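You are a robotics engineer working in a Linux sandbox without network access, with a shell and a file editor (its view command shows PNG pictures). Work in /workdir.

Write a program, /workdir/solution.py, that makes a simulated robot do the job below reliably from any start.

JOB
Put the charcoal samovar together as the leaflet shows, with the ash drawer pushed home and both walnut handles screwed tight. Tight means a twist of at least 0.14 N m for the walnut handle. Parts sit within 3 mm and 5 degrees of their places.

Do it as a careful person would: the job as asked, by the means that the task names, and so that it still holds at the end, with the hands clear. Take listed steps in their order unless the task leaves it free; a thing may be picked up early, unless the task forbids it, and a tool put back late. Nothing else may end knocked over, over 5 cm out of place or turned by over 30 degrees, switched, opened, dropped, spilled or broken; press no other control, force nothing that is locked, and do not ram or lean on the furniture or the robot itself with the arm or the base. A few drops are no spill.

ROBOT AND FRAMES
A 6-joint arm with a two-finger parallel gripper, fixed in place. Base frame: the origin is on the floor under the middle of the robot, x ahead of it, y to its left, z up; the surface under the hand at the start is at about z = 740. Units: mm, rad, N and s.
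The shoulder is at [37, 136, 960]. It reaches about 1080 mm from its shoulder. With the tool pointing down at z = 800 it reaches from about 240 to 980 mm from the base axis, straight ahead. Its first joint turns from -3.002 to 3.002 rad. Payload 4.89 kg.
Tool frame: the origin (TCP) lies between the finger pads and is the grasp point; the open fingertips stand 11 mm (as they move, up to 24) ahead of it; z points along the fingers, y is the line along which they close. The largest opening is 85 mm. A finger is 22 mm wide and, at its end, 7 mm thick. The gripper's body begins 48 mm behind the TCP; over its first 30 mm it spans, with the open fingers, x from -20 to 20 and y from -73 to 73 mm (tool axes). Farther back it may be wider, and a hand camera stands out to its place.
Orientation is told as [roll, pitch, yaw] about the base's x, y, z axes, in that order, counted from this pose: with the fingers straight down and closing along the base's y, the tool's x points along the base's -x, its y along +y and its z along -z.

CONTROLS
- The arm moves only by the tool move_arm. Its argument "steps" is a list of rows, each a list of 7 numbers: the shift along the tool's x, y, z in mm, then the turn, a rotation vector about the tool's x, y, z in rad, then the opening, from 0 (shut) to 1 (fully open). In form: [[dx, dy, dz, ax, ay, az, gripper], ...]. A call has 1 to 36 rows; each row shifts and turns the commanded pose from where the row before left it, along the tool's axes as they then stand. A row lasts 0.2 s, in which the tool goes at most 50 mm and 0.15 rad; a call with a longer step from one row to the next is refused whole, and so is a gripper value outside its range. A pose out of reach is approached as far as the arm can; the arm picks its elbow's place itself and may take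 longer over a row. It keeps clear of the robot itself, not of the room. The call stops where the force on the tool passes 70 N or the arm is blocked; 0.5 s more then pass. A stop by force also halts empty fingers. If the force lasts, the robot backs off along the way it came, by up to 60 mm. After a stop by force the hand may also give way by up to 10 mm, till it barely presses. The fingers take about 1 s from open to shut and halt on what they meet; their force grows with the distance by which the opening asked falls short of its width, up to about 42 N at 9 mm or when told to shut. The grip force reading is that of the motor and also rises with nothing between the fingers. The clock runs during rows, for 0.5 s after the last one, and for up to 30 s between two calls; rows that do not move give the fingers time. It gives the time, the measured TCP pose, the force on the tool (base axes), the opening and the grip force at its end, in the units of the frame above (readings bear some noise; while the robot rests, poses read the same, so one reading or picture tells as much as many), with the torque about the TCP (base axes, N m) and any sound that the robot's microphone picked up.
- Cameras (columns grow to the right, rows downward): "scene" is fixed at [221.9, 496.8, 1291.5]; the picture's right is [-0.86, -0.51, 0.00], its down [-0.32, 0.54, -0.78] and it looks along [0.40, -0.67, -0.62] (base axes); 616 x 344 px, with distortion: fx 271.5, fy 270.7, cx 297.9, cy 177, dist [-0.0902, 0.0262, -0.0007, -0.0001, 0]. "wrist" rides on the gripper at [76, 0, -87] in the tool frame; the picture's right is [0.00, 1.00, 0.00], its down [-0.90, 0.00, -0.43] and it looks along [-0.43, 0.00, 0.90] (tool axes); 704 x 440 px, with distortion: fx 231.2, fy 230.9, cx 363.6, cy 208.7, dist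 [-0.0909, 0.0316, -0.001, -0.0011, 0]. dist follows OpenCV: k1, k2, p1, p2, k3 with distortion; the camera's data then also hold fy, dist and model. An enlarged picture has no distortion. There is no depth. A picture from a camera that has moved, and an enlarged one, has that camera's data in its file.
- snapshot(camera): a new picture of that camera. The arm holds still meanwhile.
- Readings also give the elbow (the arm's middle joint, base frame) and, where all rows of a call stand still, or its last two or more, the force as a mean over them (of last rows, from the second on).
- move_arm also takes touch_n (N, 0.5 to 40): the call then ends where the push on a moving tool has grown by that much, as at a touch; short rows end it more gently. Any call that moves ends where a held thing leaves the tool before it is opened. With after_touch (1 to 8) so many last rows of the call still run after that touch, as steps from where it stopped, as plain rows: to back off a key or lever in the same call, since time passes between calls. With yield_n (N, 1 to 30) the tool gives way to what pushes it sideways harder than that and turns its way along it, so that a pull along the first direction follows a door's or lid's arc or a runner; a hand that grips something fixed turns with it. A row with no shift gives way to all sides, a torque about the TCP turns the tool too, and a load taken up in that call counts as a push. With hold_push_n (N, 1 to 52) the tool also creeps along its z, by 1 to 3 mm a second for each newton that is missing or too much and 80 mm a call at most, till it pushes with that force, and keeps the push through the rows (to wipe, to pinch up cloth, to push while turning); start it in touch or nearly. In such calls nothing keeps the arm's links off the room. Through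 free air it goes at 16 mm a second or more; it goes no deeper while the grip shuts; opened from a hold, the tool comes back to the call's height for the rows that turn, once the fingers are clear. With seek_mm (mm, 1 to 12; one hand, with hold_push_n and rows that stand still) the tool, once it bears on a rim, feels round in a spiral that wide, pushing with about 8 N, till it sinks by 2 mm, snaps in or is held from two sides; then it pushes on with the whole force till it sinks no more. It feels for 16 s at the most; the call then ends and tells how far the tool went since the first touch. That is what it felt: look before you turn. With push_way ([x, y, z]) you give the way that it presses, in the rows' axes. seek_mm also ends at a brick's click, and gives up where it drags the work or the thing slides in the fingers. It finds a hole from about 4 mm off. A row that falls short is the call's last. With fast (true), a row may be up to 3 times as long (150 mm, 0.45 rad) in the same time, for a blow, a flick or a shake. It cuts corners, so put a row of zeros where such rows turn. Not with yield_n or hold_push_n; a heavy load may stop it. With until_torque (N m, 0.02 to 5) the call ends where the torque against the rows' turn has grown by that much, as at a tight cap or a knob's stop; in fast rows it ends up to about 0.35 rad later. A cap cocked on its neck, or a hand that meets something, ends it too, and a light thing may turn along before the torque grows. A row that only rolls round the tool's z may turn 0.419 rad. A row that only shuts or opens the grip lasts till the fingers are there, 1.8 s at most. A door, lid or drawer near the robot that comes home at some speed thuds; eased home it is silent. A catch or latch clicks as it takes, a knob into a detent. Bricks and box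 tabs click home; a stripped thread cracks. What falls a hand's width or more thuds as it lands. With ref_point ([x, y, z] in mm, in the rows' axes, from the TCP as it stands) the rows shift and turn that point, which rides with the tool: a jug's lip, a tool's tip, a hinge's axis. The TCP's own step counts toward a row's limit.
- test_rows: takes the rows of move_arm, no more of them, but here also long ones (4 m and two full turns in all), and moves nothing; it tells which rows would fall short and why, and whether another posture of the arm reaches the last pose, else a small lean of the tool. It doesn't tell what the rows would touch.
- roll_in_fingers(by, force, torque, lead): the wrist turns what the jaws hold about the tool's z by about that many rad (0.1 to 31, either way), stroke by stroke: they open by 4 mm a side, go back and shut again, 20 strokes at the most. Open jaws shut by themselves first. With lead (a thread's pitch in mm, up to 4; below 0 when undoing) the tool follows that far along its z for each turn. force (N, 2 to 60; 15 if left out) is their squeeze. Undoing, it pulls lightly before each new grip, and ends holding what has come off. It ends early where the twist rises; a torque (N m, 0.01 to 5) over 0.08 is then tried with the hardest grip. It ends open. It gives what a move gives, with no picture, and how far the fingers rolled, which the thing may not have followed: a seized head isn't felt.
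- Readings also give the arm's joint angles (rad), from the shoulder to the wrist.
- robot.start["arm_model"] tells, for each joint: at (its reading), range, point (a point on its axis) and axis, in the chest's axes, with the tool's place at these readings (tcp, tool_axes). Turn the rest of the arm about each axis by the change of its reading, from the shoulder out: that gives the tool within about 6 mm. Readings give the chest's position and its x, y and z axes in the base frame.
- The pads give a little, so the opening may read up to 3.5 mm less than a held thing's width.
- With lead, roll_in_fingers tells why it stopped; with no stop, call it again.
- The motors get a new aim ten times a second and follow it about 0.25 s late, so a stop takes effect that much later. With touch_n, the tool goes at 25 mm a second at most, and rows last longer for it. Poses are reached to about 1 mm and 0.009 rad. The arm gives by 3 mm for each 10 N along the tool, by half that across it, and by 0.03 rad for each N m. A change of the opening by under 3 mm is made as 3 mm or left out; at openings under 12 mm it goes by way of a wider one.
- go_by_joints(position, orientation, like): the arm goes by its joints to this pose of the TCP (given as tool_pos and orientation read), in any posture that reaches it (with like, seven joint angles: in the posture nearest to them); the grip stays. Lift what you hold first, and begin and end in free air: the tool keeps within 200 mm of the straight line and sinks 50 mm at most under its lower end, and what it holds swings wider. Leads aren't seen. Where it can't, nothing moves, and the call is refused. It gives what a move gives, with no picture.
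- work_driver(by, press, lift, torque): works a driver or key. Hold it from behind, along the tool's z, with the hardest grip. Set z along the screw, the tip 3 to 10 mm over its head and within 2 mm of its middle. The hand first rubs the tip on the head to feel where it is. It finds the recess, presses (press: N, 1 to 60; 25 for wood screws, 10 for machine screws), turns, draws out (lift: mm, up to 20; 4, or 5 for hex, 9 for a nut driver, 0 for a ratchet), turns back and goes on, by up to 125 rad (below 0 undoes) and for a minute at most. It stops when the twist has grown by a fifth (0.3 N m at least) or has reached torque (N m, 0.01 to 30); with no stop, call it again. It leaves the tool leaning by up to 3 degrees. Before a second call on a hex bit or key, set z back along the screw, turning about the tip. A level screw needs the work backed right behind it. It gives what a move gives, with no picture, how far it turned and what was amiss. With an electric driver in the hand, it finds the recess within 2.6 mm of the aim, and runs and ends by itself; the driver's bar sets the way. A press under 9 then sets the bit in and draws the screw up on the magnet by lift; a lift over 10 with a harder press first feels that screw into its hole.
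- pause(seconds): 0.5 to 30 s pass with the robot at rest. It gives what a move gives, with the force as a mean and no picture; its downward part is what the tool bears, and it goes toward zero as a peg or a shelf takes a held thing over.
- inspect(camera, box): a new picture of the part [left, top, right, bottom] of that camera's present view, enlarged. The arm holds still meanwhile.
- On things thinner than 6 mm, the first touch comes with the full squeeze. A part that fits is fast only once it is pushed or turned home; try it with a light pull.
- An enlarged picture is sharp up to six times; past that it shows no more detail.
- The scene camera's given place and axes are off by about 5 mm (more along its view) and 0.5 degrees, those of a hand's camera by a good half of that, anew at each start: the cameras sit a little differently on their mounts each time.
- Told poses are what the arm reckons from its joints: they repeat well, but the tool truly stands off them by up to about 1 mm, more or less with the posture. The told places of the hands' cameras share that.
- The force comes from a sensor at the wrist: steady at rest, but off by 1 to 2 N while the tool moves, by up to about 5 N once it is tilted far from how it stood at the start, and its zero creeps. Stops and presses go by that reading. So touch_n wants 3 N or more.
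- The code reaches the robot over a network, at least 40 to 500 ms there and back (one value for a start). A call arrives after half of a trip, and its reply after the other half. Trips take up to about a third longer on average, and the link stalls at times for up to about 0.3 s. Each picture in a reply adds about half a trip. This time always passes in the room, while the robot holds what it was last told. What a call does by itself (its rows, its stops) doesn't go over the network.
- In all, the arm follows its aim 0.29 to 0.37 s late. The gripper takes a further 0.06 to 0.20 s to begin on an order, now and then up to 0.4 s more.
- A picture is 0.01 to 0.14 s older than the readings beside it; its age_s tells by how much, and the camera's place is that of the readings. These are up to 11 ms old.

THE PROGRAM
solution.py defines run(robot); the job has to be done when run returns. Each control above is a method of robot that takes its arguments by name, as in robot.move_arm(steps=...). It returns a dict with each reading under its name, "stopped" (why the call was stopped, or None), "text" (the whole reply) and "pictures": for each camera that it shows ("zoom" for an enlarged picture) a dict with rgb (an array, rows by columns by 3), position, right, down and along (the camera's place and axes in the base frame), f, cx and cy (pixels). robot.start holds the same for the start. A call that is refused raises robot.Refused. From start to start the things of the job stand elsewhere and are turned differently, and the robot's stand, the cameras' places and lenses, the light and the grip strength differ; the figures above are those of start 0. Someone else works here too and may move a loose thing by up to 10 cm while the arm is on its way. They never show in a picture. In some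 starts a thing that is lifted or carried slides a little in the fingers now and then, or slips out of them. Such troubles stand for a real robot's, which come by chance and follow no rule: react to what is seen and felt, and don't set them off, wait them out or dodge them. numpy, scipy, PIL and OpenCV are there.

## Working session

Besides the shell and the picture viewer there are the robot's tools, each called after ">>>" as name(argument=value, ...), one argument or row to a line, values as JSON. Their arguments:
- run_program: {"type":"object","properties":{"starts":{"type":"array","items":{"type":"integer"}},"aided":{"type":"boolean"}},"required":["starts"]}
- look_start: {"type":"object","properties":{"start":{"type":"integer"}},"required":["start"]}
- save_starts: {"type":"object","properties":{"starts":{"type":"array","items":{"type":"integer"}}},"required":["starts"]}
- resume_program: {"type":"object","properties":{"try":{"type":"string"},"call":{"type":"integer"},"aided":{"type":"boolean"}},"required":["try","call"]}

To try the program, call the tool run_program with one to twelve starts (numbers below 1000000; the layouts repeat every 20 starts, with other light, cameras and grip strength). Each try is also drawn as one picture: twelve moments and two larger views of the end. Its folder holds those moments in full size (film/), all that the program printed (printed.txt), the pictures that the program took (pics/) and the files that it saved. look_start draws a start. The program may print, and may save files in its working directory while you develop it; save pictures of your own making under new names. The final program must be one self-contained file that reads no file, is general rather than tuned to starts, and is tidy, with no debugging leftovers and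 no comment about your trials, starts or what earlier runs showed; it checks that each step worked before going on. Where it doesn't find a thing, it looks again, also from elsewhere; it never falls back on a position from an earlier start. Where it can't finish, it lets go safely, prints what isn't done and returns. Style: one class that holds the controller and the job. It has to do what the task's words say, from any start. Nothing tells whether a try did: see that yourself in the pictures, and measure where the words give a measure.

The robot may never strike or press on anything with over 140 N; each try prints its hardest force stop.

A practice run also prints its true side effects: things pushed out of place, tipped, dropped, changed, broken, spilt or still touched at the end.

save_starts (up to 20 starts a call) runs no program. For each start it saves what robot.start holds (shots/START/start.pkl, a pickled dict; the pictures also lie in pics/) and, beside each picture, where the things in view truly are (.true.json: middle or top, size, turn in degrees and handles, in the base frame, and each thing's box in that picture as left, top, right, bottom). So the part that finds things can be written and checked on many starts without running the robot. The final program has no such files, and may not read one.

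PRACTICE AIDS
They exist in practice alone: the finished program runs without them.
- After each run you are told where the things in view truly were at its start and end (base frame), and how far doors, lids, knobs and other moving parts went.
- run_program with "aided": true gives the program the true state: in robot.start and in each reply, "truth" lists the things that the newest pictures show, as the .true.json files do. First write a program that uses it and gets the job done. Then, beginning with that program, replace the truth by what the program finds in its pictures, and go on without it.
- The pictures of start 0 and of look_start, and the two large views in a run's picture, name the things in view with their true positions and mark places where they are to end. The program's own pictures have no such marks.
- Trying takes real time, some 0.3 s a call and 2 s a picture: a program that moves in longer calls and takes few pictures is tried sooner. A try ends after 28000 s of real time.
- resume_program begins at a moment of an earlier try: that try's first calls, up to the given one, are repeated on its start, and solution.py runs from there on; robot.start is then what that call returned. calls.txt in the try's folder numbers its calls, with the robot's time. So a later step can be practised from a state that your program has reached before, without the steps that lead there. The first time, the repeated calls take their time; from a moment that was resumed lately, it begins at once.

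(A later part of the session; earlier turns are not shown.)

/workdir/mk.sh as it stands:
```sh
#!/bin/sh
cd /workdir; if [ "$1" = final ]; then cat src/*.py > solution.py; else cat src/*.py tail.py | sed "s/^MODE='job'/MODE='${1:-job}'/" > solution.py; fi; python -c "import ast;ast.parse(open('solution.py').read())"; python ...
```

```bash
cd /workdir && cat src/e_see.py
```

```text
    # ----- looking -----------------------------------------------------------------------------

    def picture(self, points):
        """An enlarged picture from the hand's camera that takes in the given points."""
        lens = self.lens
        rays = apply(inv(self.tool @ self.mount), points)
        rays = (rays / rays[:, 2:].clip(1)).clip((-1.7, -1.1, 1), (1.7, 1.1, 1))
        matrix = np.array([[lens['f'], 0, lens['cx']], [0, lens['f'], lens['cy']], [0, 0, 1]])
        uv = cv2.projectPoints(rays, np.zeros(3), np.zeros(3), matrix,
                               np.array(lens.get('dist', np.zeros(5)), float))[0][:, 0]
        size = np.array(lens['rgb'].shape[1::-1])
        low, high = uv.min(0).clip(0, size), uv.max(0).clip(0, size)
        half = size / 2 * np.max((high - low + 8) / size).clip(0.2, 1)
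        middle = np.clip((low + high) / 2, half, size - half)
        frame = np.r_[middle - half, middle + half].round().astype(int).tolist()
        picture = self.robot.inspect(camera='wrist', box=frame)['pictures']['zoom']
        if self.gains is None:
            self.gains = colour_gains(picture['rgb'])
        hand = SimpleNamespace(kind='hand', state='known', pose=self.tool,
                               model=hand_of(int(round(self.reading['finger_gap']))).in_view)
        screens = [hand] + [thing for thing in self.solids()
                            if thing.state != 'missing' and thing.kind != 'tray']
        return make_view(picture, camera_of(picture) @ self.mount_error, self.gains, screens)

    def look_at(self, point, distance, radius, yaw=0.0, lean=-0.3, aside=0.0):
        """A picture of the surroundings of a point, taken clear of the fingers."""
        ray = np.array([-0.17, 0, 0.985])
        top_at = self.height_map(self.table + TALLEST, self.held)
        for turn, more in product((yaw, yaw / 2), (0, -0.25, 0.25, -0.5)):
            T = (pose(point + (0, aside, 0)) @ pointing(turn, lean + more)
                 @ pose(-distance * ray - self.mount[:3, 3]))
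            points = apply(T, self.moving_points())
            back = -T[:3, :3] @ ray
            T = pose(back / back[2] * max(np.max(top_at(points) + 21 - points[:, 2]), 0)) @ T
            if self.joints_for(T) is not None and self.arm_room(T, top_at) > 5:
                if not self.held:
                    self.opening = OPEN
                self.travel(T)
                return self.picture(point + lathe([(radius, 0)], sides=12)[0] @ T[:3, :3].T)
        raise RuntimeError('a place cannot be looked at')

    def search(self, views, things, tilt_sets, perch=None):
        """Look for those of the things that are missing; every one of the pictures must agree.

        A perch is a set of points, all at one height, on the samovar itself."""
        share = 0.25 if perch is None else 1
        floor_at = self.floor_at if perch is None else lambda point: perch[0, 2]
        colours = [unclaimed(view, share) for view in views]

        def fits(trial):
            return [judge(view, trial, maps) for view, maps in zip(views, colours)]

        found = []
        for kind in sorted({thing.kind for thing in things if thing.state == 'missing'}):
            poses = [thing.pose for thing in things
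                     if thing.kind == kind and thing.state == 'missing' and thing.pose is not None]
            for tilts in tilt_sets:
                poses += candidates(views[-1], colours[-1], kind, tilts, floor_at, perch)
            for trial in (new_thing(kind, P) for P in poses):
                if all(fit.shown > 0.5 for fit in fits(trial)):
                    trial.views = views
                    self.measure(trial)
                    evidence = sum(slide(view, maps, trial.model, trial.pose,
                                         screen_triangles(view), 0)[0]
                                   for view, maps in zip(views, colours))
                    found.append((evidence * (1.1 if self.stands(trial) else 1), trial))
        for _, trial in sorted(found, key=lambda entry: -entry[0]):
            apart = [(999 if thing.pose is None else norm(middle_of(thing) - middle_of(trial)),
                      thing) for thing in things if thing.kind == trial.kind]
            missing = [entry for entry in apart if entry[1].state == 'missing']
            taken = any(gap < thing.model.radius and thing.state != 'missing'
                        for gap, thing in apart)
            if missing and not taken and convince(fits(trial)):
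                thing = min(missing, key=lambda entry: entry[0])[1]
                thing.pose, thing.state = tidied(trial.kind, trial.pose), 'loose'
                thing.views = views
                if thing.kind != 'tray':
                    for view in views:
                        view.screens.append(thing)
                    colours = [unclaimed(view, share) for view in views]

    def stands(self, thing):
        origin = thing.pose[:3, 3]
        return tilt_of(thing.pose) < 0.08 and abs(origin[2] - self.floor_at(origin)) < 4

    def measure(self, thing):
        """Refine a loose thing's pose from its pictures, and let it rest on its floor."""
        if self.height_over_floor(corners_of(thing)) > 15 and len(thing.views) > 1:
            thing.pose = refit(thing, thing.views, PERCHED, (12, 8, 6, 4, 2))
        if not self.stands(thing):
            thing.pose = refit(thing, thing.views, LYING, (4, 2, 1.2, 1))
        if self.stands(thing):
            thing.pose = thing.pose @ swing(UP, thing.pose[2, :3])
        over = self.height_over_floor(corners_of(thing))
        if thing.kind == 'samovar':
            over = thing.pose[2, 3] - self.table
        thing.pose = pose((0, 0, -over if -5 < over < 4 else 0)) @ thing.pose
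        thing.pose = refit(thing, thing.views[-1:], STANDING, (4, 2, 1.2, 1))

    def review(self, views, wanted):
        """Bring the places of the loose parts up to date with the last of the pictures."""
        view = views[-1]
        for part in [part for part in self.parts if part.state == 'loose']:
            sight = view.camera[:3, 3] - middle_of(part)
            plain = norm(sight) < 400 and angle_between(sight, UP) < 1
            least = 0.25 if part.kind == wanted else 0.8 if plain else np.inf
            if judge(view, part, view.colours).shown < least:
                continue
            before = part.pose
            part.views = part.views[-1:] + [view]
            self.measure(part)
            if not agrees(judge(view, part, view.colours)):
                part.pose, part.state, part.views = before, 'missing', []
                for other in views:
                    other.screens = [thing for thing in other.screens if thing is not part]
        if norm(view.camera[:3, 3] - views[0].camera[:3, 3]) > 50:
            self.search(views, [part for part in self.parts if part.kind == wanted], FALLEN)
            self.search(views, [part for part in self.parts if part.kind != wanted], RESTING)

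    def perches(self, step):
        """Where a fallen part may lie on the samovar: at its seat, on its top or on its plate."""
        covered = any(part.kind == 'tank lid' and part.state == 'seated' for part in self.parts)
        seat = [step.seat[:3, 3] + 5 * UP]
        top = np.r_[np.zeros((1, 3)), lathe([(42, 0)], sides=6)[0]] + UP * (155 if covered else 64)
        plate = [(x, y, 12) for x, y in product((-130, -80), (-45, 0, 45))]
        return [apply(self.samovar.pose, points) for points in (seat, top, plate)]

    def find(self, step):
        """A loose part for a step, just seen and known from two sides."""
        fellows = [part for part in self.parts if part.kind == step.kind]

        def likeliest(state):
            """The part in the given state, else the one at the seat, else the most upright."""
            return min((p for p in fellows if p.state != 'seated'), key=lambda p: (
                p.state != state, p.pose is None or self.off_seat(p, step)[0] > 40,
                0 if p.pose is None else tilt_of(p.pose)))

        part = likeliest('missing')
        spots = [self.samovar.pose[:3, 3] + (x, y, 0)
                 for x, y in product((-260, -70, 140), (-460, -230, 0, 230, 460))]
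        place = spots[2] if part.pose is None else middle_of(part)
        spots.sort(key=lambda spot: norm(spot - place))
        on_samovar = (middle_of(self.samovar) + self.perches(step)[0][0]) / 2 + 50 * UP
        for spot in [place, on_samovar] + spots:
            views, likely = [], spot is place or spot is on_samovar
            for side in SIDES if likely else SIDES[1:3]:
                try:
                    view = (self.look_at(middle_of(part), 270, 105, *side)
                            if part.state == 'loose' else self.look_at(spot, 350, 170, *side))
                except RuntimeError as trouble:
                    print(f'Looking for the {step.kind}: {trouble}.')
                    continue
                fit = judge(view, self.samovar, view.colours)
                if fit.shown > 0.3 and fit.edges < 0.4:
                    self.find_samovar(self.samovar.pose[:3, 3])
                views = views[-1:] + [view]
                self.review(views, step.kind)
                for perch in self.perches(step) if spot is on_samovar and len(views) > 1 else ():
                    self.search(views, fellows, FALLEN, perch)
                part = likeliest('missing' if likely else 'loose')
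                if part.state == 'loose' and len(part.views) > 1 and part.views[-1] is view:
                    return part
        raise LookupError(f'the {step.kind} is nowhere to be seen')

    def shift_samovar(self, P):
        """Take a new pose for the samovar; what sits on it goes along."""
        for part in self.parts:
            if part.state == 'seated':
                part.pose = P @ inv(self.samovar.pose) @ part.pose
        self.samovar.pose = P

    def find_samovar(self, centre, others=()):
        """Look over the table from high up till the samovar, and the other things, are seen."""
        before, self.samovar.state = self.samovar.pose, 'missing'
        things = [self.samovar, *others]
        for dx, dy in ((0, 0), (-70, -300), (-70, 300), (130, 0), (130, -300), (130, 300),
                       (-170, 0)):
            try:
                view = self.look_at(np.r_[centre[:2] + (dx, dy), self.table], 500, 280, lean=0)
            except RuntimeError as trouble:
                print(f'Looking for the samovar: {trouble}.')
                continue
            view.screens = [thing for thing in view.screens if thing.state != 'seated']
            self.search([view], things, RESTING[:1])
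            if all(thing.state != 'missing' for thing in things):
                break
        if self.samovar.state == 'missing':
            raise LookupError('the samovar is nowhere to be seen')
        if before is not None:
            found, self.samovar.pose = self.samovar.pose, before
            self.shift_samovar(found)

    @staticmethod
    def measure_tray(tray, views):
        """Refine a tray's pose; it is nearly square, so a quarter turn is tried as well."""
        views = [by_warmth(view) for view in views]
        trials = [new_thing('tray', tray.pose @ spin(turn)) for turn in (0, PI / 2)]
        for trial in trials:
            trial.pose = refit(trial, views, STANDING, (25, 20, 15, 10, 6, 3, 2))
        tray.pose = max(trials, key=lambda trial: sum(judge(view, trial, view.colours).edges
                                                      for view in views)).pose

    def calibrate(self):
        """Find how the camera truly sits on the hand, from views of the samovar all round."""
        samovar = self.samovar
        views = [self.look_at(middle_of(samovar), distance, 135, *side)
                 for distance, *side in ((260, 0, 0, -220), (250, -1.3, -0.3), (230, 0, -0.9),
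                                         (250, 1.3, -0.3), (260, 0, 0, 220))]
        start = samovar.pose

        def placed(x):
            return start @ pose(x[6:9], (0, 0, x[9]))

        def placing(x):
            return [inv(view.camera @ pose(x[:3], x[3:6]) @ pose(play[:3], play[3:])) @ placed(x)
                    for view, play in zip(views, x[10:].reshape(-1, 6))]

        spreads = ([3] * 3 + [0.006] * 3 + [10, 10, 0.6, 0.05]
                   + ([0.3] * 3 + [0.0006] * 3) * len(views))
        x = adjust([(view, samovar.model, screen_triangles(view, samovar)) for view in views],
                   placing, spreads, (16, 8, 4, 2, 1.5, 1, 1, 1), 700)
        samovar.pose, error = placed(x), pose(x[:3], x[3:6])
        for view in views:
            view.camera = view.camera @ error
        if min(judge(view, samovar, view.colours).edges for view in views) < 0.5:
            return False
        self.mount_error = self.mount_error @ error
        self.table = samovar.pose[2, 3]
        return True

    def survey(self):
        """Find the samovar, the trays and the parts on them."""
        for _ in range(3):
            self.find_samovar(np.array([610.0, 0.0]), self.trays)
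            if self.calibrate():
                break
        else:
            raise LookupError('the samovar cannot be made out')
        trays = sorted((tray for tray in self.trays if tray.pose is not None),
                       key=lambda tray: -tray.pose[1, 3])
        for yaws, tray in product(((0.6, -0.6), (-0.2, 1.1), (0.2, -1.1)), trays):
            if any(part.state == 'missing' for part in self.parts):
                views = [self.look_at(middle_of(tray), 380, 185, yaw) for yaw in yaws]
                tray.pose[2, 3] = self.table
                self.measure_tray(tray, views)
                self.search(views, self.parts, RESTING)
```

```bash
cd /workdir && cat src/f_do.py; cat k5.py
```

```text
    # ----- choosing grips ----------------------------------------------------------------------

    def rater(self, part):
        """A function that rates a pose of the hand round a part: low is good, inf won't do."""
        others = self.obstacles(part)
        top_at = self.height_map(self.table, part)

        def rate(grip, T, offsets=()):
            for gap in (grip.width, grip.opening):
                if self.height_over_floor(apply(T, hand_of(gap).whole.corners)) < 1.2:
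                    return np.inf
            near = others[norm(others - apply(T, (0, 0, -60)), axis=1) < 190]
            near = near[norm(apply(inv(T), near) * (0.8, 1, 0.5) - (16, 0, -35), axis=1) < 125]
            room = 99
            way = [pose(offset) @ T for offset in offsets]
            poses = [(grip.opening, T), (grip.width, T), (grip.opening, T @ pose((0, 0, -25))),
                     (grip.opening, T @ BACK)] + [(grip.width, at) for at in way]
            for gap, at in poses:
                room = min(room, hand_clearance(gap, at, near))
                if room < 1.5:
                    return np.inf
            stops = (T @ BACK, T, *way)
            if any(self.joints_for(at) is None for at in (*stops, pose(70 * UP) @ T)):
                return np.inf
            arm_room = min(self.arm_room(at, top_at) for at in stops)
            if arm_room < 5:
                return np.inf
            tries = sum(norm(B[:3, 3] - T[:3, 3]) < 15 and norm(turn_of(inv(B) @ T)) < 0.4
                        for B in self.tried)
            return (3 * max(1 - room / 10, 0) ** 2 + max(1 - arm_room / 50, 0) ** 2
                    + 0.6 * tries ** 2)

        return rate

    def choose_grip(self, part, grips, rate_goal):
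        """The best grip that suits both the part's place and a goal that rate_goal offers."""
        rate = self.rater(part)
        best, lowest = None, np.inf
        for grip in sorted(grips, key=lambda grip: grip.cost):
            if grip.cost >= lowest - 0.25:
                break
            cost = grip.cost + rate(grip, part.pose @ grip.tool)
            if cost >= lowest or hand_clearance(grip.width + 5, grip.tool, part.model.cloud) < 0:
                continue
            room = hand_clearance(grip.opening, grip.tool, part.model.cloud)
            if room < 2.5:
                continue
            more, grip.goal = rate_goal(grip, rate)
            cost += more + 3 * max(1 - room / 10, 0) ** 2
            if cost < lowest:
                best, lowest = grip, cost
        return best

    @staticmethod
    def best_goal(grip, rate, goals, offsets=()):
        """Of (cost, pose) goals for a part, the one that is best with the hand counted in."""
        goals = [(cost + 0.5 * abs(course_of(P @ grip.tool)[3]), P) for cost, P in goals]
        best = (np.inf, None)
        for cost, P in sorted(goals, key=lambda goal: goal[0]):
            if cost >= best[0]:
                break
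            best = min(best, (cost + rate(grip, P @ grip.tool, offsets), P), key=lambda g: g[0])
        return best

    def grip_for_seat(self, part, step):
        """A grip with which the part can go straight to its seat, or None."""
        seat = self.samovar.pose @ step.seat
        goals = [(0, P) for P in alike_poses(part.kind, seat)]
        offsets = step.way_in @ seat[:3, :3].T
        return self.choose_grip(part, grips_for(part, SITES[part.kind][:1], step.leans),
                                lambda grip, rate: self.best_goal(grip, rate, goals, offsets))

    def free_spots(self, part):
        """The roomiest places on the trays, and one before the samovar, as (cost, point)."""
        here = middle_of(part)
        grid = np.array([(x, y, 4) for x, y in product(range(-90, 91, 15), repeat=2)])
        spots = np.concatenate([apply(tray.pose, grid) for tray in self.trays
                                if tray.pose is not None] + [[here]])
        room = cKDTree(self.obstacles(part)[:, :2]).query(spots[:, :2])[0] - part.model.radius
        costs = np.maximum(1 - room / 45, 0) ** 2 + norm(spots[:, :2] - here[:2], axis=1) / 500
        chosen = []
        for k in np.argsort(costs):
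            if len(chosen) < 3 and all(norm(spots[k] - spot) > 50 for _, spot in chosen):
                chosen.append((costs[k], spots[k]))
        return chosen + [(1.5, self.samovar.pose[:3, 3] - (250, 0, 0))]

    def rested_at(self, part, turn, spot):
        """A part's pose when it is turned so and just touches the floor at a spot."""
        corners = apply(turn, part.model.corners)
        middle = apply(turn, part.model.middle)
        return pose((*(spot[:2] - middle[:2]), self.floor_at(spot) - corners[:, 2].min())) @ turn

    def grip_for_turning(self, part, step):
        """A grip that brings a part nearer to standing free, or the key to lying flat."""
        spots = self.free_spots(part)
        others = cKDTree(self.obstacles(part))
        axis = UP
        if part.kind == 'tap key':
            axis = np.array([np.copysign(0.98, part.pose[2, 0]), 0, -0.2])
        tilt = angle_between(part.pose[:3, :3] @ axis, UP)
        rights_itself = part.kind not in ('fire pipe', 'walnut handle')
        aims = [0] + [aim for aim in (0.7, 1.05) if rights_itself and tilt > aim + 0.3]
        aims += [PI / 2] * int(tilt > 1.8) + [tilt]

        known = {}

        def unhandy(P):
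            """How hard a part that is let go at P will be to take up again."""
            if aim:
                return abs(np.arctan2(P[1, 2], -P[0, 2]))
            before, part.pose = part.pose, tidied(part.kind, P)
            lie = tuple(part.pose.round(1).flat)
            if lie not in known:
                grip = self.grip_for_seat(part, step)
                known[lie] = 0.5 * grip.cost if grip else 5
            part.pose = before
            return known[lie]

        def has_room(P):
            points = apply(P, part.model.corners[::3])
            return np.isinf(others.query(points, distance_upper_bound=7)[0]).all()

        def rate_goal(grip, rate):
            level = pointing(0) @ inv(grip.tool)
            level[:3, 3] = 0
            now = angle_between(level[:3, :3] @ axis, UP)
            turn = swing(level[:3, :3] @ axis, UP, 1 - aim / max(now, 1e-6)) @ level
            goals = [(cost + drop / 8,
                      pose((0, 0, drop)) @ self.rested_at(part, spin(yaw) @ turn, spot))
                     for (cost, spot), yaw, drop in
                     product(spots, np.arange(8) * PI / 4, (0, 8, 16) if aim else (0,))]
            return self.best_goal(grip, rate,
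                                  [(cost + unhandy(P), P) for cost, P in goals if has_room(P)])

        for aim in aims:
            grips = grips_for(part, SITES[part.kind][::-1], (-PI, 0, PI), lean_cost=0)
            for grip in grips:
                tilt_after = abs(angle_between(-grip.tool[:3, 2], axis) - aim)
                grip.cost += (PI - tilt_of(part.pose @ grip.tool)) ** 2
                grip.cost += tilt_after ** 2 if tilt_after < FLATTEST else np.inf
            grip = self.choose_grip(part, grips, rate_goal)
            if grip:
                return grip
        return None

    def stroke_for(self, part):
        """Where the shut fingers can press on a hemmed-in part, and a shift that frees it."""
        others = self.obstacles(part)
        others = others[norm(others - middle_of(part), axis=1) < 250]
        tree = cKDTree(others)
        cloud = apply(part.pose, part.model.cloud)
        tops = cloud[part.model.cloud_normals @ part.pose[2, :3] > 0.8]
        shifts = lathe([(45, 0)], sides=16)[0]
        rooms = [[tree.query(cloud[::3] + shift * share)[0].min() for share in (0.15, 0.3, 0.6, 1)]
                 for shift in shifts]
        strokes = [(0.3 * norm(top - tops.mean(0)) + 2 * abs(yaw) - np.minimum(room, 20).mean(),
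                    top, yaw, shift) for shift, room in zip(shifts, rooms)
                   for top in tops[::len(tops) // 25 + 1] for yaw in np.arange(-3, 4) * PI / 6]
        for _, top, yaw, shift in sorted(strokes, key=lambda stroke: stroke[0]):
            T = pose(top + UP * tip_reach(0)) @ pointing(yaw)
            tried = any(norm(B - T) < 6 for B in self.tried)
            if (not tried and hand_clearance(0, T, cloud) > -1.5 and self.joints_for(T) is not None
                    and all(hand_clearance(0, pose(shift * share) @ T, others) > 2
                            for share in (0, 0.3, 0.6, 1))):
                return T, shift
        raise RuntimeError(f'there is no room to get at the {part.kind}')

    # ----- handling parts ----------------------------------------------------------------------

    def picture_of(self, part, margin):
        """A picture of a part and its surroundings from where the hand is."""
        return self.picture(middle_of(part) + (part.model.radius + margin) * SIX_WAYS)

    def pick(self, part, grip):
        """Look once more from close by, and take the part."""
        planned = part.pose
        self.opening = grip.opening
        self.tried.append(planned @ grip.tool)
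        self.travel(planned @ grip.tool @ BACK)
        self.review([self.picture_of(part, 25)], part.kind)
        if part.state != 'loose':
            raise RuntimeError(f'the {part.kind} is no longer there')
        part.pose = nearest_alike(part.kind, part.pose, planned)
        T = part.pose @ grip.tool
        change = inv(planned @ grip.tool) @ T
        if norm(change[:3, 3]) > 10 or norm(turn_of(change)) > 0.25:
            raise RuntimeError(f'the {part.kind} lies otherwise than it seemed')
        T[2, 3] += max(1.2 - self.height_over_floor(apply(T, hand_of(grip.width).whole.corners)), 0)
        self.move([T @ BACK, T @ pose((0, 0, -35))], pace=10)
        self.move([T], pace=5, touch=6)
        if norm(self.tool[:3, 3] - T[:3, 3]) < 3:
            self.set_opening(0)
        if not -4 < self.reading['finger_gap'] - grip.width < 3:
            self.set_opening(grip.opening)
            self.move([self.aim @ BACK], pace=8)
            part.state = 'missing'
            raise RuntimeError(f'the fingers missed the {part.kind}')
        if part.kind == 'tap key' and self.stands(part):
            self.holder.pose, self.holder.state = part.pose, 'loose'
        self.in_hand = inv(self.tool) @ part.pose
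        self.in_hand[1, 3] -= apply(self.in_hand, grip.point)[1]
        self.held, self.grip, self.way_out, part.state = part, grip, [], 'held'
        if part.taken_at is None or self.height_over_floor(corners_of(part)) < 4:
            part.taken_at = part.pose

    def draw_out(self, part):
        """Press lightly on a part that cannot be gripped, and draw it into the open."""
        T, shift = self.stroke_for(part)
        self.tried.append(T)
        self.opening = 0
        self.travel(T @ BACK)
        self.move([pose(-5 * UP) @ T], pace=3, touch=3)
        if self.tool[2, 3] < T[2, 3] + 4:
            row = [*(self.tool[:3, :3].T @ shift / 15), 0, 0, 0, 0]
            self.take_reply(self.robot.move_arm(steps=[row] * 15, hold_push_n=4))
            part.pose, part.state = pose(shift) @ part.pose, 'missing'
        self.move([self.aim @ BACK], pace=8)

    def measure_in_hand(self, view):
        """See how the held part sits in the fingers, where it may have slid or swung."""
        part, tool = self.held, self.tool
        expected = part.pose
        spreads = (1.5, 0.3, 1.0, 0.01, 0.05, 0.06 if part.kind == 'teapot' else 0.01)

        def fitted(start):
            part.pose = start
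            part.pose = refit(part, [view], spreads, (4, 2, 1, 0.7, 0.7), tool)
            return judge(view, part, view.colours).edges, part.pose

        edges, best = fitted(expected)
        if edges < 0.62:
            pivot, screens = apply(expected, self.grip.point), screen_triangles(view, part)
            trials = [pose(tool[:3, 2] * slid) @ about(pivot, pose(turn=tool[:3, 1] * swung))
                      @ expected for slid, swung in product((0, 5, 10), np.arange(-5, 6) * 0.1)]
            other = fitted(max(
                trials, key=lambda P: slide(view, view.colours, part.model, P, screens, 2)[0]))
            if other[0] > edges + 0.04:
                edges, best = other
        part.pose = best if edges > 0.35 else expected
        self.in_hand = inv(tool) @ part.pose
        if edges <= 0.35:
            raise RuntimeError(f'the {part.kind} sits askew in the fingers')

    def tool_for(self, goal):
        """The tool pose that brings the held part to a goal."""
        return nearest_alike(self.held.kind, goal, self.held.pose) @ inv(self.in_hand)

    def release(self):
        """Open the fingers and draw the hand straight back."""
        part, self.held = self.held, None
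        part.state, part.views = 'loose', []
        self.set_opening(self.grip.opening)
        self.move([self.aim @ BACK] * 2, pace=8)

    def set_down(self, goal):
        """Put the held part down on a free place."""
        above = pose((0, 0, 22))
        self.travel(above @ goal @ inv(self.in_hand))
        self.measure_in_hand(self.picture(corners_of(self.held)))
        T = self.tool_for(goal)
        self.move([above @ T], pace=8)
        self.move([pose((0, 0, -4)) @ T], pace=3, touch=4)
        self.release()

    def give_up_hold(self):
        """After a mishap: put back what is still in the fingers, or else set it down below."""
        try:
            if self.held:
                self.feel_way(self.way_out or [pose(10 * UP) @ self.aim], 15)
                self.travel(pose(30 * UP) @ self.tool_for(self.held.taken_at))
        except (RuntimeError, self.robot.Refused) as trouble:
            print(f'No way back: {trouble}.')
        try:
            if self.held:
                height = self.height_over_floor(corners_of(self.held))
                self.move([pose(-(height + 5) * UP) @ self.aim], pace=4, touch=4)
                self.release()
        except RuntimeError as trouble:
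            print(f'While letting go: {trouble}.')

    def seat_of(self, step):
        """Where a part belongs, going by the part that it sits on."""
        seat = self.samovar.pose @ step.seat
        for below in self.parts:
            if below.kind == step.sits_on and below.state == 'seated':
                level = (seat[2, 3] - below.pose[2, 3]) / below.pose[2, 2]
                seat[:2, 3] = apply(below.pose, (0, 0, level))[:2]
        return seat

    def off_seat(self, part, step):
        """How far a part is from its place, as a shift and a turn."""
        off = inv(nearest_alike(part.kind, self.samovar.pose @ step.seat, part.pose)) @ part.pose
        return norm(off[:3, 3]), norm(turn_of(off))

    def check_samovar(self, view, least_shift):
        """Refine the samovar's pose from a picture; tells whether it is where it should be."""
        samovar, before = self.samovar, self.samovar.pose
        samovar.pose = refit(samovar, [view], (3, 3, 0.2, 0.001, 0.001, 0.02), (5, 2, 1.2, 1, 1))
        fit = judge(view, samovar, view.colours)
        found, samovar.pose = samovar.pose, before
        if fit.shown > 0.1 and fit.edges < 0.45:
            return False
        if fit.shown > 0.1 and norm(found[:3, 3] - before[:3, 3]) >= least_shift:
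            self.shift_samovar(found)
        return True

    def line_up(self, step):
        """Hold the part before its seat, true to what the camera shows of both."""
        part = self.held
        for _ in range(4):
            seat = self.seat_of(step)
            view = self.picture(np.r_[corners_of(part),
                                      seat[:3, 3] + SIX_WAYS * (70, 70, 0)])
            self.measure_in_hand(view)
            if not self.check_samovar(view, 1.3 if step.sits_on else 0):
                return False
            T = pose(seat[:3, :3] @ step.way_in[-1]) @ self.tool_for(self.seat_of(step))
            change = inv(self.tool) @ T
            self.feel_way([T])
            if norm(change[:3, 3]) < 3 and norm(turn_of(change)) < 0.04:
                break
        return True

    def push_home(self, step, depth_left):
        """Push the held part in till depth_left remains, feeling round where it catches."""
        seat, length = self.seat_of(step), norm(step.way_in[-1])
        way = -seat[:3, :3] @ step.way_in[-1] / length
        slack = max(2.5, 0.12 * length)
        idle = np.array(self.reading['contact_force'])

        def short():
            return (seat[:3, 3] - self.held.pose[:3, 3]) @ way - depth_left

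        def press(force):
            self.move([pose(way * (max(short(), 0) + slack + 3)) @ self.aim], pace=3, touch=force)
            return short() < slack

        for force in (5, 10, 10, 10, 10):
            if not press(force):
                push = self.reading['contact_force'] - idle
                aside = push - way * (push @ way)
                self.move([pose(0.6 * aside / max(norm(aside), 1.5)) @ self.aim])
            elif force > 5 or depth_left:
                return True
        if short() < length - 16:
            return False
        self.take_reply(self.robot.move_arm(steps=[[0] * 7] * 4, hold_push_n=10, seek_mm=4,
                                            push_way=(self.tool[:3, :3].T @ way).tolist()))
        return press(5)

    def centre(self, step):
        """Shift a part of the stack onto the samovar's axis, so that the plays do not add up."""
        for _ in range(3):
            off = (self.samovar.pose @ step.seat - self.held.pose)[:3, 3] * (1, 1, 0)
            if norm(off) < 0.7:
                break
            self.move([pose(2 * UP) @ self.aim, pose(2 * UP + off) @ self.aim], pace=2, touch=6)
            self.move([pose(-6 * UP) @ self.aim], pace=2, touch=4)

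    def screw_tight(self):
        """Turn the held handle down its stud till it takes the twist."""
        part, self.held = self.held, None
        for _ in range(6):
            self.take_reply(self.robot.roll_in_fingers(by=31, force=15, torque=TIGHT, lead=1.0))
            if self.reading['stopped']:
                break
        part.tight = 'rose to the torque' in str(self.reading['stopped'])
        self.held, self.grip.opening = part, self.reading['finger_gap']

    def insert(self, step):
        """Carry the held part to its seat and push it in, a handle as far as the thread."""
        part = self.held
        screwed = part.kind == 'walnut handle'
        goal = inv(self.samovar.pose) @ self.grip.goal
        for _ in range(3):
            way = [self.samovar.pose @ pose(offset) @ goal @ inv(self.in_hand)
                   for offset in step.way_in @ step.seat[:3, :3].T]
            off = apply(inv(self.samovar.pose @ step.seat), part.pose[:3, 3])
            if norm(off - np.linspace(0, step.way_in[-1], 15), axis=1).min() < 8:
                self.feel_way(way[::-1], 20)
            raised = [pose(2.5 * UP) @ T for T in way]
            self.travel(raised[0])
            self.way_out = way[::-1]
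            if len(way) > 1:
                self.feel_way(raised[1:])
            if not self.line_up(step):
                self.move(self.way_out, pace=8)
                self.way_out = []
                self.find_samovar(self.samovar.pose[:3, 3])
            elif screwed and (norm(self.in_hand[:2, 3]) > 2 or tilt_of(self.in_hand) < PI - 0.05):
                raise RuntimeError('the handle does not sit on the axis of the hand')
            elif self.push_home(step, STUD_TOUCH if screwed else 0):
                return
        raise RuntimeError(f'the {part.kind} does not go in')

    def put_on(self, step):
        """Fit the held part, let go and look how it sits."""
        part = self.held
        screwed = part.kind == 'walnut handle'
        if not screwed or self.off_seat(part, step)[0] > STUD_TOUCH + 1.5:
            self.insert(step)
        if screwed:
            self.screw_tight()
        if step.sits_on:
            self.centre(step)
        self.release()
        view = self.picture_of(part, 50)
        self.check_samovar(view, 1.3)
        part.pose = nearest_alike(part.kind, self.seat_of(step), part.pose)
        shifts = (5, 5, 0.2) if part.kind == 'ash drawer' else (2, 2, 1)
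        part.pose = refit(part, [view], (*shifts, 0.015, 0.015, 0.05), (5, 3, 2, 1.2, 1))
        return agrees(judge(view, part, view.colours))

    # ----- the job -----------------------------------------------------------------------------

    def sits(self, part, step):
        shift, turn = self.off_seat(part, step)
        return shift < 2.8 and turn < 0.05 and (part.tight or part.kind != 'walnut handle')

    def try_step(self, step):
        """Fit a part, or turn it where it cannot be taken as it lies. Gives it once it sits."""
        part = self.find(step)
        if self.sits(part, step):
            return part
        grip = self.grip_for_seat(part, step)
        if grip:
            self.pick(part, grip)
            return part if self.put_on(step) and self.sits(part, step) else None
        grip = self.grip_for_turning(part, step)
        if grip:
            self.pick(part, grip)
            self.set_down(grip.goal)
        else:
            self.draw_out(part)
        return None

    def do_step(self, step):
        for _ in range(14):
            try:
                step.part = self.try_step(step)
            except (RuntimeError, self.robot.Refused) as trouble:
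                print(f'Once more: {trouble}.')
                self.give_up_hold()
            if step.part:
                step.part.state = 'seated'
                return
        raise LookupError(f'the {step.kind} could not be fitted')

    def look_over(self):
        """View the work from both sides; a part that neither view bears out is to do again."""
        views = [self.look_at(middle_of(self.samovar) + 70 * UP, 380, 190, yaw, -0.75)
                 for yaw in (-0.5, 0.5)]
        for step in self.steps:
            fits = [judge(view, step.part, view.colours) for view in views]
            if min(fit.shown for fit in fits) > 0.4 and not any(map(agrees, fits)):
                step.part.state, step.part = 'missing', None

    def run(self):
        try:
            self.survey()
            for _ in range(2):
                undone = [step for step in self.steps if step.part is None]
                for step in undone:
                    self.do_step(step)
                if undone:
                    self.look_over()
        except (LookupError, RuntimeError, self.robot.Refused) as trouble:
            print(f'Stopped: {trouble}.')
            self.give_up_hold()
        left = [step.kind for step in self.steps if step.part is None]
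        print('Not done: ' + ', '.join(left) + '.' if left else 'The samovar is put together.')


def run(robot):
    SamovarBuilder(robot).run()
exec(open('/workdir/rp.py').read())
import re
def picks(run,kind):
    L=open(f'runs/{run}/log.txt').read().splitlines(); n=0
    for l in L:
        m=re.search(r'picture (\d+)',l)
        if m: n=int(m.group(1))
        if l.startswith('PICK '+kind): yield n
def settle(b,part,P):
    if part.kind=='tap key':
        z=P[:3,2]*(1,1,0); z/=norm(z); R=swing(P[:3,2],z*np.sin(1.77)+UP*np.cos(1.77))@P; R[:3,3]=0
        return b.rested_at(part,R,apply(P,part.model.middle))
    if tilt_of(P)<1.1:
        R=swing(P[:3,2],UP)@P; R[:3,3]=0; return b.rested_at(part,R,apply(P,part.model.middle))
    return P
def plan(b,part,step):
    for it in range(4):
        t=time.time(); g=b.grip_for_seat(part,step)
        if g: print(f'  {step.kind:14s} {time.time()-t:.1f}s',show(g,part)); return it
        t1=time.time(); g=b.grip_for_turning(part,step)
        if not g: print('  no turning grip'); return -1
        print(f'  {step.kind:14s} TURN {t1-t:.1f}s {time.time()-t1:.1f}s',show(g,part),'tilt after %.2f'%tilt_of(g.goal),'moved',(g.goal[:3,3]-part.pose[:3,3]).round(),flush=True); part.pose=tidied(part.kind,settle(b,part,g.goal))
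    print('  FAIL'); return -1
if __name__=='__main__':
  for run,kind,k in eval(sys.argv[1]):
    n=list(picks(run,kind))[k]+1; b,v,d=replay(run,n)
    part=next(p for p in b.parts if p.kind==kind and p.state=='loose'); step=next(s for s in b.steps if s.kind==kind)
    print(run,n,kind,part.pose[:3,3].round(),round(tilt_of(part.pose),2),flush=True); plan(b,part,step)
```

```bash
cd /workdir && rm -rf src_022b && cp -r src src_022b && ./mk.sh drop_late_low && grep -n "^MODE" solution.py && free -m
```

```text
1786:MODE='drop_late_low'
               total        used        free      shared  buff/cache   available
Mem:            3984         384        3392          13         442        3599
Swap:              0           0           0
```

>>> run_program(
  starts=[1,6,9,12,17,18],
  aided=true,
)

```text
start 1: the program ran to its end; ended at 1555 s after 411 calls; force stops 0; side effects: none; picture: runs/023_start1/film.png
truly, at the start (base frame, mm): ash drawer middle [370.0, -259.0, 756.0], turned -90.0 degrees; drip bowl middle [360.0, 399.0, 758.0], turned -90.0 degrees; fire pipe middle [530.0, -335.0, 811.0], turned -90.0 degrees; tank lid middle [489.0, 362.0, 765.0], turned -90.0 degrees; pierced crown middle [528.0, -185.0, 761.0], turned -90.0 degrees; enamel teapot middle [372.0, 262.0, 778.0], turned -90.0 degrees; enamel teapot lid middle [504.0, 229.0, 759.0], turned -90.0 degrees; tap key middle [450.0, -345.0, 772.0], turned -90.0 degrees; walnut handle middle [450.0, -180.0, 766.0], turned 90.0 degrees; walnut handle middle [419.0, -250.0, 757.0], turned -168.0 degrees; slate samovar tray middle [444.0, 314.0, 747.0], turned -90.0 degrees; charcoal samovar middle [601.0, 30.0, 815.0], turned -90.0 degrees
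truly, at the end (base frame, mm): ash drawer middle [614.0, 0.0, 764.0], turned -135.0 degrees; drip bowl middle [517.0, 30.0, 766.0], turned -97.0 degrees; fire pipe middle [530.0, -335.0, 811.0], turned -90.0 degrees; tank lid middle [489.0, 362.0, 765.0], turned -90.0 degrees; pierced crown middle [528.0, -185.0, 761.0], turned -90.0 degrees; enamel teapot middle [372.0, 261.0, 778.0], turned -90.0 degrees; enamel teapot lid middle [504.0, 229.0, 759.0], turned -90.0 degrees; tap key middle [390.0, -321.0, 752.0], turned 135.0 degrees; walnut handle middle [644.0, -77.0, 885.0], turned 172.0 degrees; walnut handle middle [643.0, 139.0, 885.0], turned -34.0 degrees; charcoal samovar middle [601.0, 31.0, 815.0], turned -90.0 degrees; slate samovar tray middle [444.0, 314.0, 747.0], turned -90.0 degrees; yellow t-shirt middle [735.0, 534.0, 775.0], its own corners (two of the hem, then the upper outer ends) [[756.0, 444.0, 754.0], [769.0, 529.0, 742.0], [807.0, 604.0, 741.0], [645.0, 495.0, 744.0]], the middle of its top edge [694.0, 620.0, 744.0], 22% lying open
Once DROP at row 17 of 22
Once more: the ash drawer slipped.
Once more: the ash drawer lies otherwise than it seemed.
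Once more: the fingers missed the ash drawer.
Once DROP at row 23 of 30
Once more: the drip bowl slipped.
Once DROP at row 16 of 30
Once more: the tap key slipped.
Stopped step: the tap key could not be fitted
Once DROP at row 17 of 21
Once more: the walnut handle slipped.
Once DROP at row 19 of 23
Once more: the walnut handle slipped.
The samovar is put together.
END clock 1555.1 cpu 4629.768590799 MB 334

start 6: the program ran to its end; ended at 917 s after 271 calls; force stops 0; side effects: none; picture: runs/023_start6/film.png
truly, at the start (base frame, mm): ash drawer middle [407.0, -353.0, 756.0], turned -92.0 degrees; drip bowl middle [411.0, 299.0, 758.0], turned -89.0 degrees; fire pipe middle [565.0, -433.0, 811.0], turned -92.0 degrees; tank lid middle [541.0, 265.0, 765.0], turned -89.0 degrees; pierced crown middle [567.0, -283.0, 761.0], turned -92.0 degrees; enamel teapot middle [427.0, 162.0, 778.0], turned -89.0 degrees; enamel teapot lid middle [560.0, 132.0, 759.0], turned -89.0 degrees; tap key middle [484.0, -441.0, 772.0], turned -92.0 degrees; walnut handle middle [489.0, -276.0, 766.0], turned 88.0 degrees; walnut handle middle [490.0, -380.0, 757.0], turned 98.0 degrees; charcoal samovar middle [651.0, -70.0, 815.0], turned -90.0 degrees
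truly, at the end (base frame, mm): drip bowl middle [567.0, -70.0, 766.0], turned 144.0 degrees; fire pipe middle [565.0, -433.0, 811.0], turned -92.0 degrees; tank lid middle [541.0, 265.0, 765.0], turned -89.0 degrees; pierced crown middle [567.0, -283.0, 761.0], turned -92.0 degrees; enamel teapot middle [427.0, 162.0, 778.0], turned -89.0 degrees; enamel teapot lid middle [560.0, 132.0, 759.0], turned -89.0 degrees; tap key middle [597.0, -70.0, 843.0], turned -91.0 degrees; walnut handle middle [693.0, -178.0, 885.0], turned 127.0 degrees; walnut handle middle [693.0, 38.0, 885.0], turned -82.0 degrees; charcoal samovar middle [651.0, -70.0, 815.0], turned -90.0 degrees; slate samovar tray middle [498.0, 216.0, 747.0], turned -89.0 degrees; yellow t-shirt middle [785.0, 434.0, 775.0], its own corners (two of the hem, then the upper outer ends) [[805.0, 345.0, 754.0], [819.0, 429.0, 742.0], [856.0, 505.0, 741.0], [695.0, 395.0, 744.0]], the middle of its top edge [743.0, 520.0, 744.0], 22% lying open
Once DROP at row 18 of 22
Once more: the ash drawer slipped.
Once DROP at row 26 of 30
Once more: the drip bowl slipped.
Once DROP at row 24 of 30
Once more: the tap key slipped.
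Once DROP at row 14 of 21
Once more: the walnut handle slipped.
Once DROP at row 26 of 36
Once more: the walnut handle slipped.
The samovar is put together.
END clock 917.1 cpu 507.153926678 MB 312

start 9: the program ran to its end; ended at 1080 s after 312 calls; force stops 0; side effects: none; picture: runs/023_start9/film.png
truly, at the start (base frame, mm): ash drawer middle [428.0, -301.0, 756.0], turned -91.0 degrees; drip bowl middle [393.0, 338.0, 758.0], turned -82.0 degrees; fire pipe middle [587.0, -380.0, 811.0], turned -91.0 degrees; tank lid middle [526.0, 319.0, 765.0], turned -82.0 degrees; pierced crown middle [590.0, -265.0, 761.0], turned 85.0 degrees; enamel teapot middle [425.0, 204.0, 778.0], turned -82.0 degrees; enamel teapot lid middle [560.0, 189.0, 759.0], turned -82.0 degrees; tap key middle [507.0, -389.0, 772.0], turned -91.0 degrees; walnut handle middle [510.0, -224.0, 766.0], turned 89.0 degrees; walnut handle middle [470.0, -318.0, 757.0], turned -1.0 degrees; slate fittings tray middle [508.0, -304.0, 752.0], turned -91.0 degrees; charcoal samovar middle [651.0, -20.0, 815.0], turned -90.0 degrees
truly, at the end (base frame, mm): ash drawer middle [664.0, -47.0, 764.0], turned -136.0 degrees; drip bowl middle [567.0, -17.0, 766.0], turned -85.0 degrees; fire pipe middle [587.0, -380.0, 811.0], turned -91.0 degrees; tank lid middle [526.0, 319.0, 765.0], turned -82.0 degrees; pierced crown middle [590.0, -265.0, 761.0], turned 85.0 degrees; enamel teapot middle [425.0, 204.0, 778.0], turned -82.0 degrees; enamel teapot lid middle [560.0, 189.0, 759.0], turned -82.0 degrees; tap key middle [598.0, -18.0, 843.0], turned -90.0 degrees; walnut handle middle [694.0, 90.0, 885.0], turned -102.0 degrees; walnut handle middle [695.0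, -126.0, 885.0], turned 96.0 degrees; charcoal samovar middle [652.0, -18.0, 815.0], turned -90.0 degrees; slate samovar tray middle [489.0, 265.0, 747.0], turned -82.0 degrees; yellow t-shirt middle [784.0, 484.0, 775.0], its own corners (two of the hem, then the upper outer ends) [[805.0, 395.0, 754.0], [819.0, 479.0, 742.0], [856.0, 555.0, 741.0], [695.0, 445.0, 744.0]], the middle of its top edge [743.0, 570.0, 744.0], 22% lying open
Once DROP at row 13 of 21
Once more: the ash drawer slipped.
Once DROP at row 26 of 30
Once more: the drip bowl slipped.
Once DROP at row 15 of 29
Once more: the tap key slipped.
Once DROP at row 11 of 20
Once more: the walnut handle slipped.
Once DROP at row 16 of 20
Once more: the walnut handle slipped.
The samovar is put together.
END clock 1079.5 cpu 254.569368746 MB 325

start 12: the program ran to its end; ended at 1954 s after 479 calls; force stops 0; side effects: none; picture: runs/023_start12/film.png
truly, at the start (base frame, mm): ash drawer middle [410.0, -401.0, 756.0], turned -91.0 degrees; drip bowl middle [393.0, 250.0, 758.0], turned -85.0 degrees; fire pipe middle [568.0, -481.0, 811.0], turned -91.0 degrees; tank lid middle [525.0, 224.0, 765.0], turned -85.0 degrees; pierced crown middle [570.0, -331.0, 761.0], turned -91.0 degrees; enamel teapot middle [417.0, 114.0, 778.0], turned -85.0 degrees; enamel teapot lid middle [551.0, 92.0, 759.0], turned -85.0 degrees; tap key middle [488.0, -489.0, 772.0], turned -91.0 degrees; walnut handle middle [492.0, -324.0, 766.0], turned 89.0 degrees; walnut handle middle [490.0, -399.0, 766.0], turned 89.0 degrees; slate fittings tray middle [490.0, -404.0, 752.0], turned -91.0 degrees
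truly, at the end (base frame, mm): ash drawer middle [664.0, -150.0, 764.0], turned -135.0 degrees; drip bowl middle [566.0, -119.0, 766.0], turned -108.0 degrees; tank lid middle [525.0, 224.0, 765.0], turned -85.0 degrees; enamel teapot middle [417.0, 114.0, 778.0], turned -85.0 degrees; enamel teapot lid middle [551.0, 92.0, 759.0], turned -85.0 degrees; walnut handle middle [208.0, -100.0, 59.0], turned 98.0 degrees; walnut handle middle [693.0, -228.0, 885.0], turned -106.0 degrees; slate samovar tray middle [485.0, 172.0, 747.0], turned -85.0 degrees
Once DROP at row 18 of 22
Once more: the ash drawer slipped.
Once DROP at row 25 of 31
Once more: the drip bowl slipped.
Once DROP at row 26 of 30
Once more: the tap key slipped.
Once more: the fingers missed the tap key.
Once more: the tap key does not go in.
Stopped step: the tap key is nowhere to be seen
Once DROP at row 16 of 24
Once more: the walnut handle slipped.
Once DROP at row 16 of 21
Once more: the walnut handle slipped.
Once more: the walnut handle is no longer there.
Stopped step: the walnut handle is nowhere to be seen
The samovar is put together.
END clock 1953.7 cpu 831.862663233 MB 329

start 17: the program ran to its end; ended at 1621 s after 442 calls; force stops 0; side effects: none; picture: runs/023_start17/film.png
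truly, at the start (base frame, mm): ash drawer middle [570.0, -409.0, 756.0], turned -90.0 degrees; drip bowl middle [554.0, 257.0, 758.0], turned -92.0 degrees; fire pipe middle [730.0, -485.0, 811.0], turned -90.0 degrees; tank lid middle [682.0, 215.0, 765.0], turned -92.0 degrees; pierced crown middle [732.0, -406.0, 761.0], turned 73.0 degrees; enamel teapot middle [562.0, 119.0, 778.0], turned -92.0 degrees; enamel teapot lid middle [692.0, 81.0, 759.0], turned -92.0 degrees; tap key middle [650.0, -495.0, 772.0], turned -90.0 degrees; walnut handle middle [650.0, -330.0, 766.0], turned 90.0 degrees; walnut handle middle [650.0, -405.0, 766.0], turned 90.0 degrees; slate samovar tray middle [636.0, 168.0, 747.0], turned -92.0 degrees
truly, at the end (base frame, mm): ash drawer middle [814.0, -150.0, 764.0], turned -135.0 degrees; drip bowl middle [716.0, -120.0, 766.0], turned -110.0 degrees; fire pipe middle [730.0, -485.0, 811.0], turned -90.0 degrees; tank lid middle [682.0, 215.0, 765.0], turned -92.0 degrees; pierced crown middle [732.0, -406.0, 761.0], turned 73.0 degrees; enamel teapot middle [562.0, 119.0, 778.0], turned -92.0 degrees; enamel teapot lid middle [692.0, 81.0, 759.0], turned -92.0 degrees; tap key middle [589.0, -442.0, 752.0], turned -45.0 degrees; walnut handle middle [843.0, -12.0, 885.0], turned 162.0 degrees; walnut handle middle [843.0, -228.0, 886.0], turned -59.0 degrees; charcoal samovar middle [801.0, -120.0, 815.0], turned -90.0 degrees; slate samovar tray middle [636.0, 168.0, 747.0], turned -92.0 degrees; samovar leaflet middle [1117.0, -322.0, 873.0], turned -84.0 degrees; yellow t-shirt middle [935.0, 384.0, 775.0], its own corners (two of the hem, then the upper outer ends) [[956.0, 294.0, 754.0], [969.0, 379.0, 742.0], [1007.0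, 454.0, 741.0], [845.0, 345.0, 744.0]], the middle of its top edge [894.0, 470.0, 744.0], 22% lying open
Once DROP at row 18 of 22
Once more: the ash drawer slipped.
Once DROP at row 27 of 31
Once more: the drip bowl slipped.
Once DROP at row 17 of 30
Once more: the tap key slipped.
Stopped step: the tap key could not be fitted
Once DROP at row 16 of 23
Once more: the walnut handle slipped.
Once DROP at row 12 of 20
Once more: the walnut handle slipped.
Once more: the walnut handle is no longer there.
The samovar is put together.
END clock 1620.5 cpu 1163.169575347 MB 315

start 18: the program ran to its end; ended at 4163 s after 1514 calls; force stops 0; side effects: urn grip1 is still touched; picture: runs/023_start18/film.png
truly, at the start (base frame, mm): ash drawer middle [470.0, -359.0, 756.0], turned -90.0 degrees; drip bowl middle [446.0, 301.0, 758.0], turned -90.0 degrees; fire pipe middle [630.0, -435.0, 811.0], turned -90.0 degrees; tank lid middle [575.0, 265.0, 765.0], turned -90.0 degrees; pierced crown middle [628.0, -285.0, 761.0], turned -90.0 degrees; enamel teapot middle [460.0, 164.0, 778.0], turned -90.0 degrees; enamel teapot lid middle [592.0, 132.0, 759.0], turned -90.0 degrees; tap key middle [550.0, -445.0, 772.0], turned -90.0 degrees; walnut handle middle [550.0, -280.0, 766.0], turned 90.0 degrees; walnut handle middle [575.0, -365.0, 757.0], turned 126.0 degrees; slate fittings tray middle [550.0, -360.0, 752.0], turned -90.0 degrees
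truly, at the end (base frame, mm): drip bowl middle [617.0, -70.0, 766.0], turned -93.0 degrees; fire pipe middle [630.0, -434.0, 811.0], turned -90.0 degrees; tank lid middle [575.0, 265.0, 765.0], turned -90.0 degrees; pierced crown middle [627.0, -284.0, 761.0], turned -90.0 degrees; enamel teapot middle [460.0, 164.0, 778.0], turned -90.0 degrees; enamel teapot lid middle [592.0, 132.0, 759.0], turned -90.0 degrees; tap key middle [647.0, -70.0, 843.0], turned 92.0 degrees; walnut handle middle [743.0, 38.0, 891.0], turned -112.0 degrees; charcoal samovar middle [701.0, -70.0, 815.0], turned -90.0 degrees; slate samovar tray middle [531.0, 217.0, 747.0], turned -90.0 degrees; yellow t-shirt middle [835.0, 434.0, 775.0], its own corners (two of the hem, then the upper outer ends) [[856.0, 344.0, 754.0], [869.0, 429.0, 742.0], [907.0, 504.0, 741.0], [745.0, 395.0, 744.0]], the middle of its top edge [794.0, 520.0, 744.0], 22% lying open; samovar leaflet middle [1040.0, -288.0, 873.0], turned -91.0 degrees
Once DROP at row 17 of 22
Once more: the ash drawer slipped.
Once DROP at row 24 of 31
Once more: the drip bowl slipped.
Once more: the drip bowl is no longer there.
Once more: the drip bowl slipped.
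Once DROP at row 17 of 30
Once more: the tap key slipped.
Once more: the fingers missed the tap key.
Once more: the fingers missed the tap key.
Once DROP at row 17 of 21
Once more: the walnut handle slipped.
Once DROP at row 22 of 26
Once more: the walnut handle slipped.
Once more: the handle does not sit on the axis of the hand.
Once more: the handle does not sit on the axis of the hand.
Once more: the handle does not sit on the axis of the hand.
Once more: the handle does not sit on the axis of the hand.
Once more: the handle does not sit on the axis of the hand.
Once more: the handle does not sit on the axis of the hand.
Once more: the handle does not sit on the axis of the hand.
Once more: the handle does not sit on the axis of the hand.
Once more: the handle does not sit on the axis of the hand.
Once more: the walnut handle does not go in.
Once more: the handle does not sit on the axis of the hand.
Once more: the walnut handle does not go in.
Stopped step: the walnut handle could not be fitted
Once more: the handle does not sit on the axis of the hand.
Once more: the handle does not sit on the axis of the hand.
Once more: the handle does not sit on the axis of the hand.
Once more: the handle does not sit on the axis of the hand.
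Once more: the handle does not sit on the axis of the hand.
Once more: the handle does not sit on the axis of the hand.
Once more: the handle does not sit on the axis of the hand.
Once more: the handle does not sit on the axis of the hand.
Once more: the handle does not sit on the axis of the hand.
Once more: the handle does not sit on the axis of the hand.
Once more: the handle does not sit on the axis of the hand.
Once more: the handle does not sit on the axis of the hand.
Once more: the handle does not sit on the axis of the hand.
Once more: the walnut handle slipped.
Stopped step: the walnut handle could not be fitted
The samovar is put together.
END clock 4162.4 cpu 494.035202852 MB 317
```

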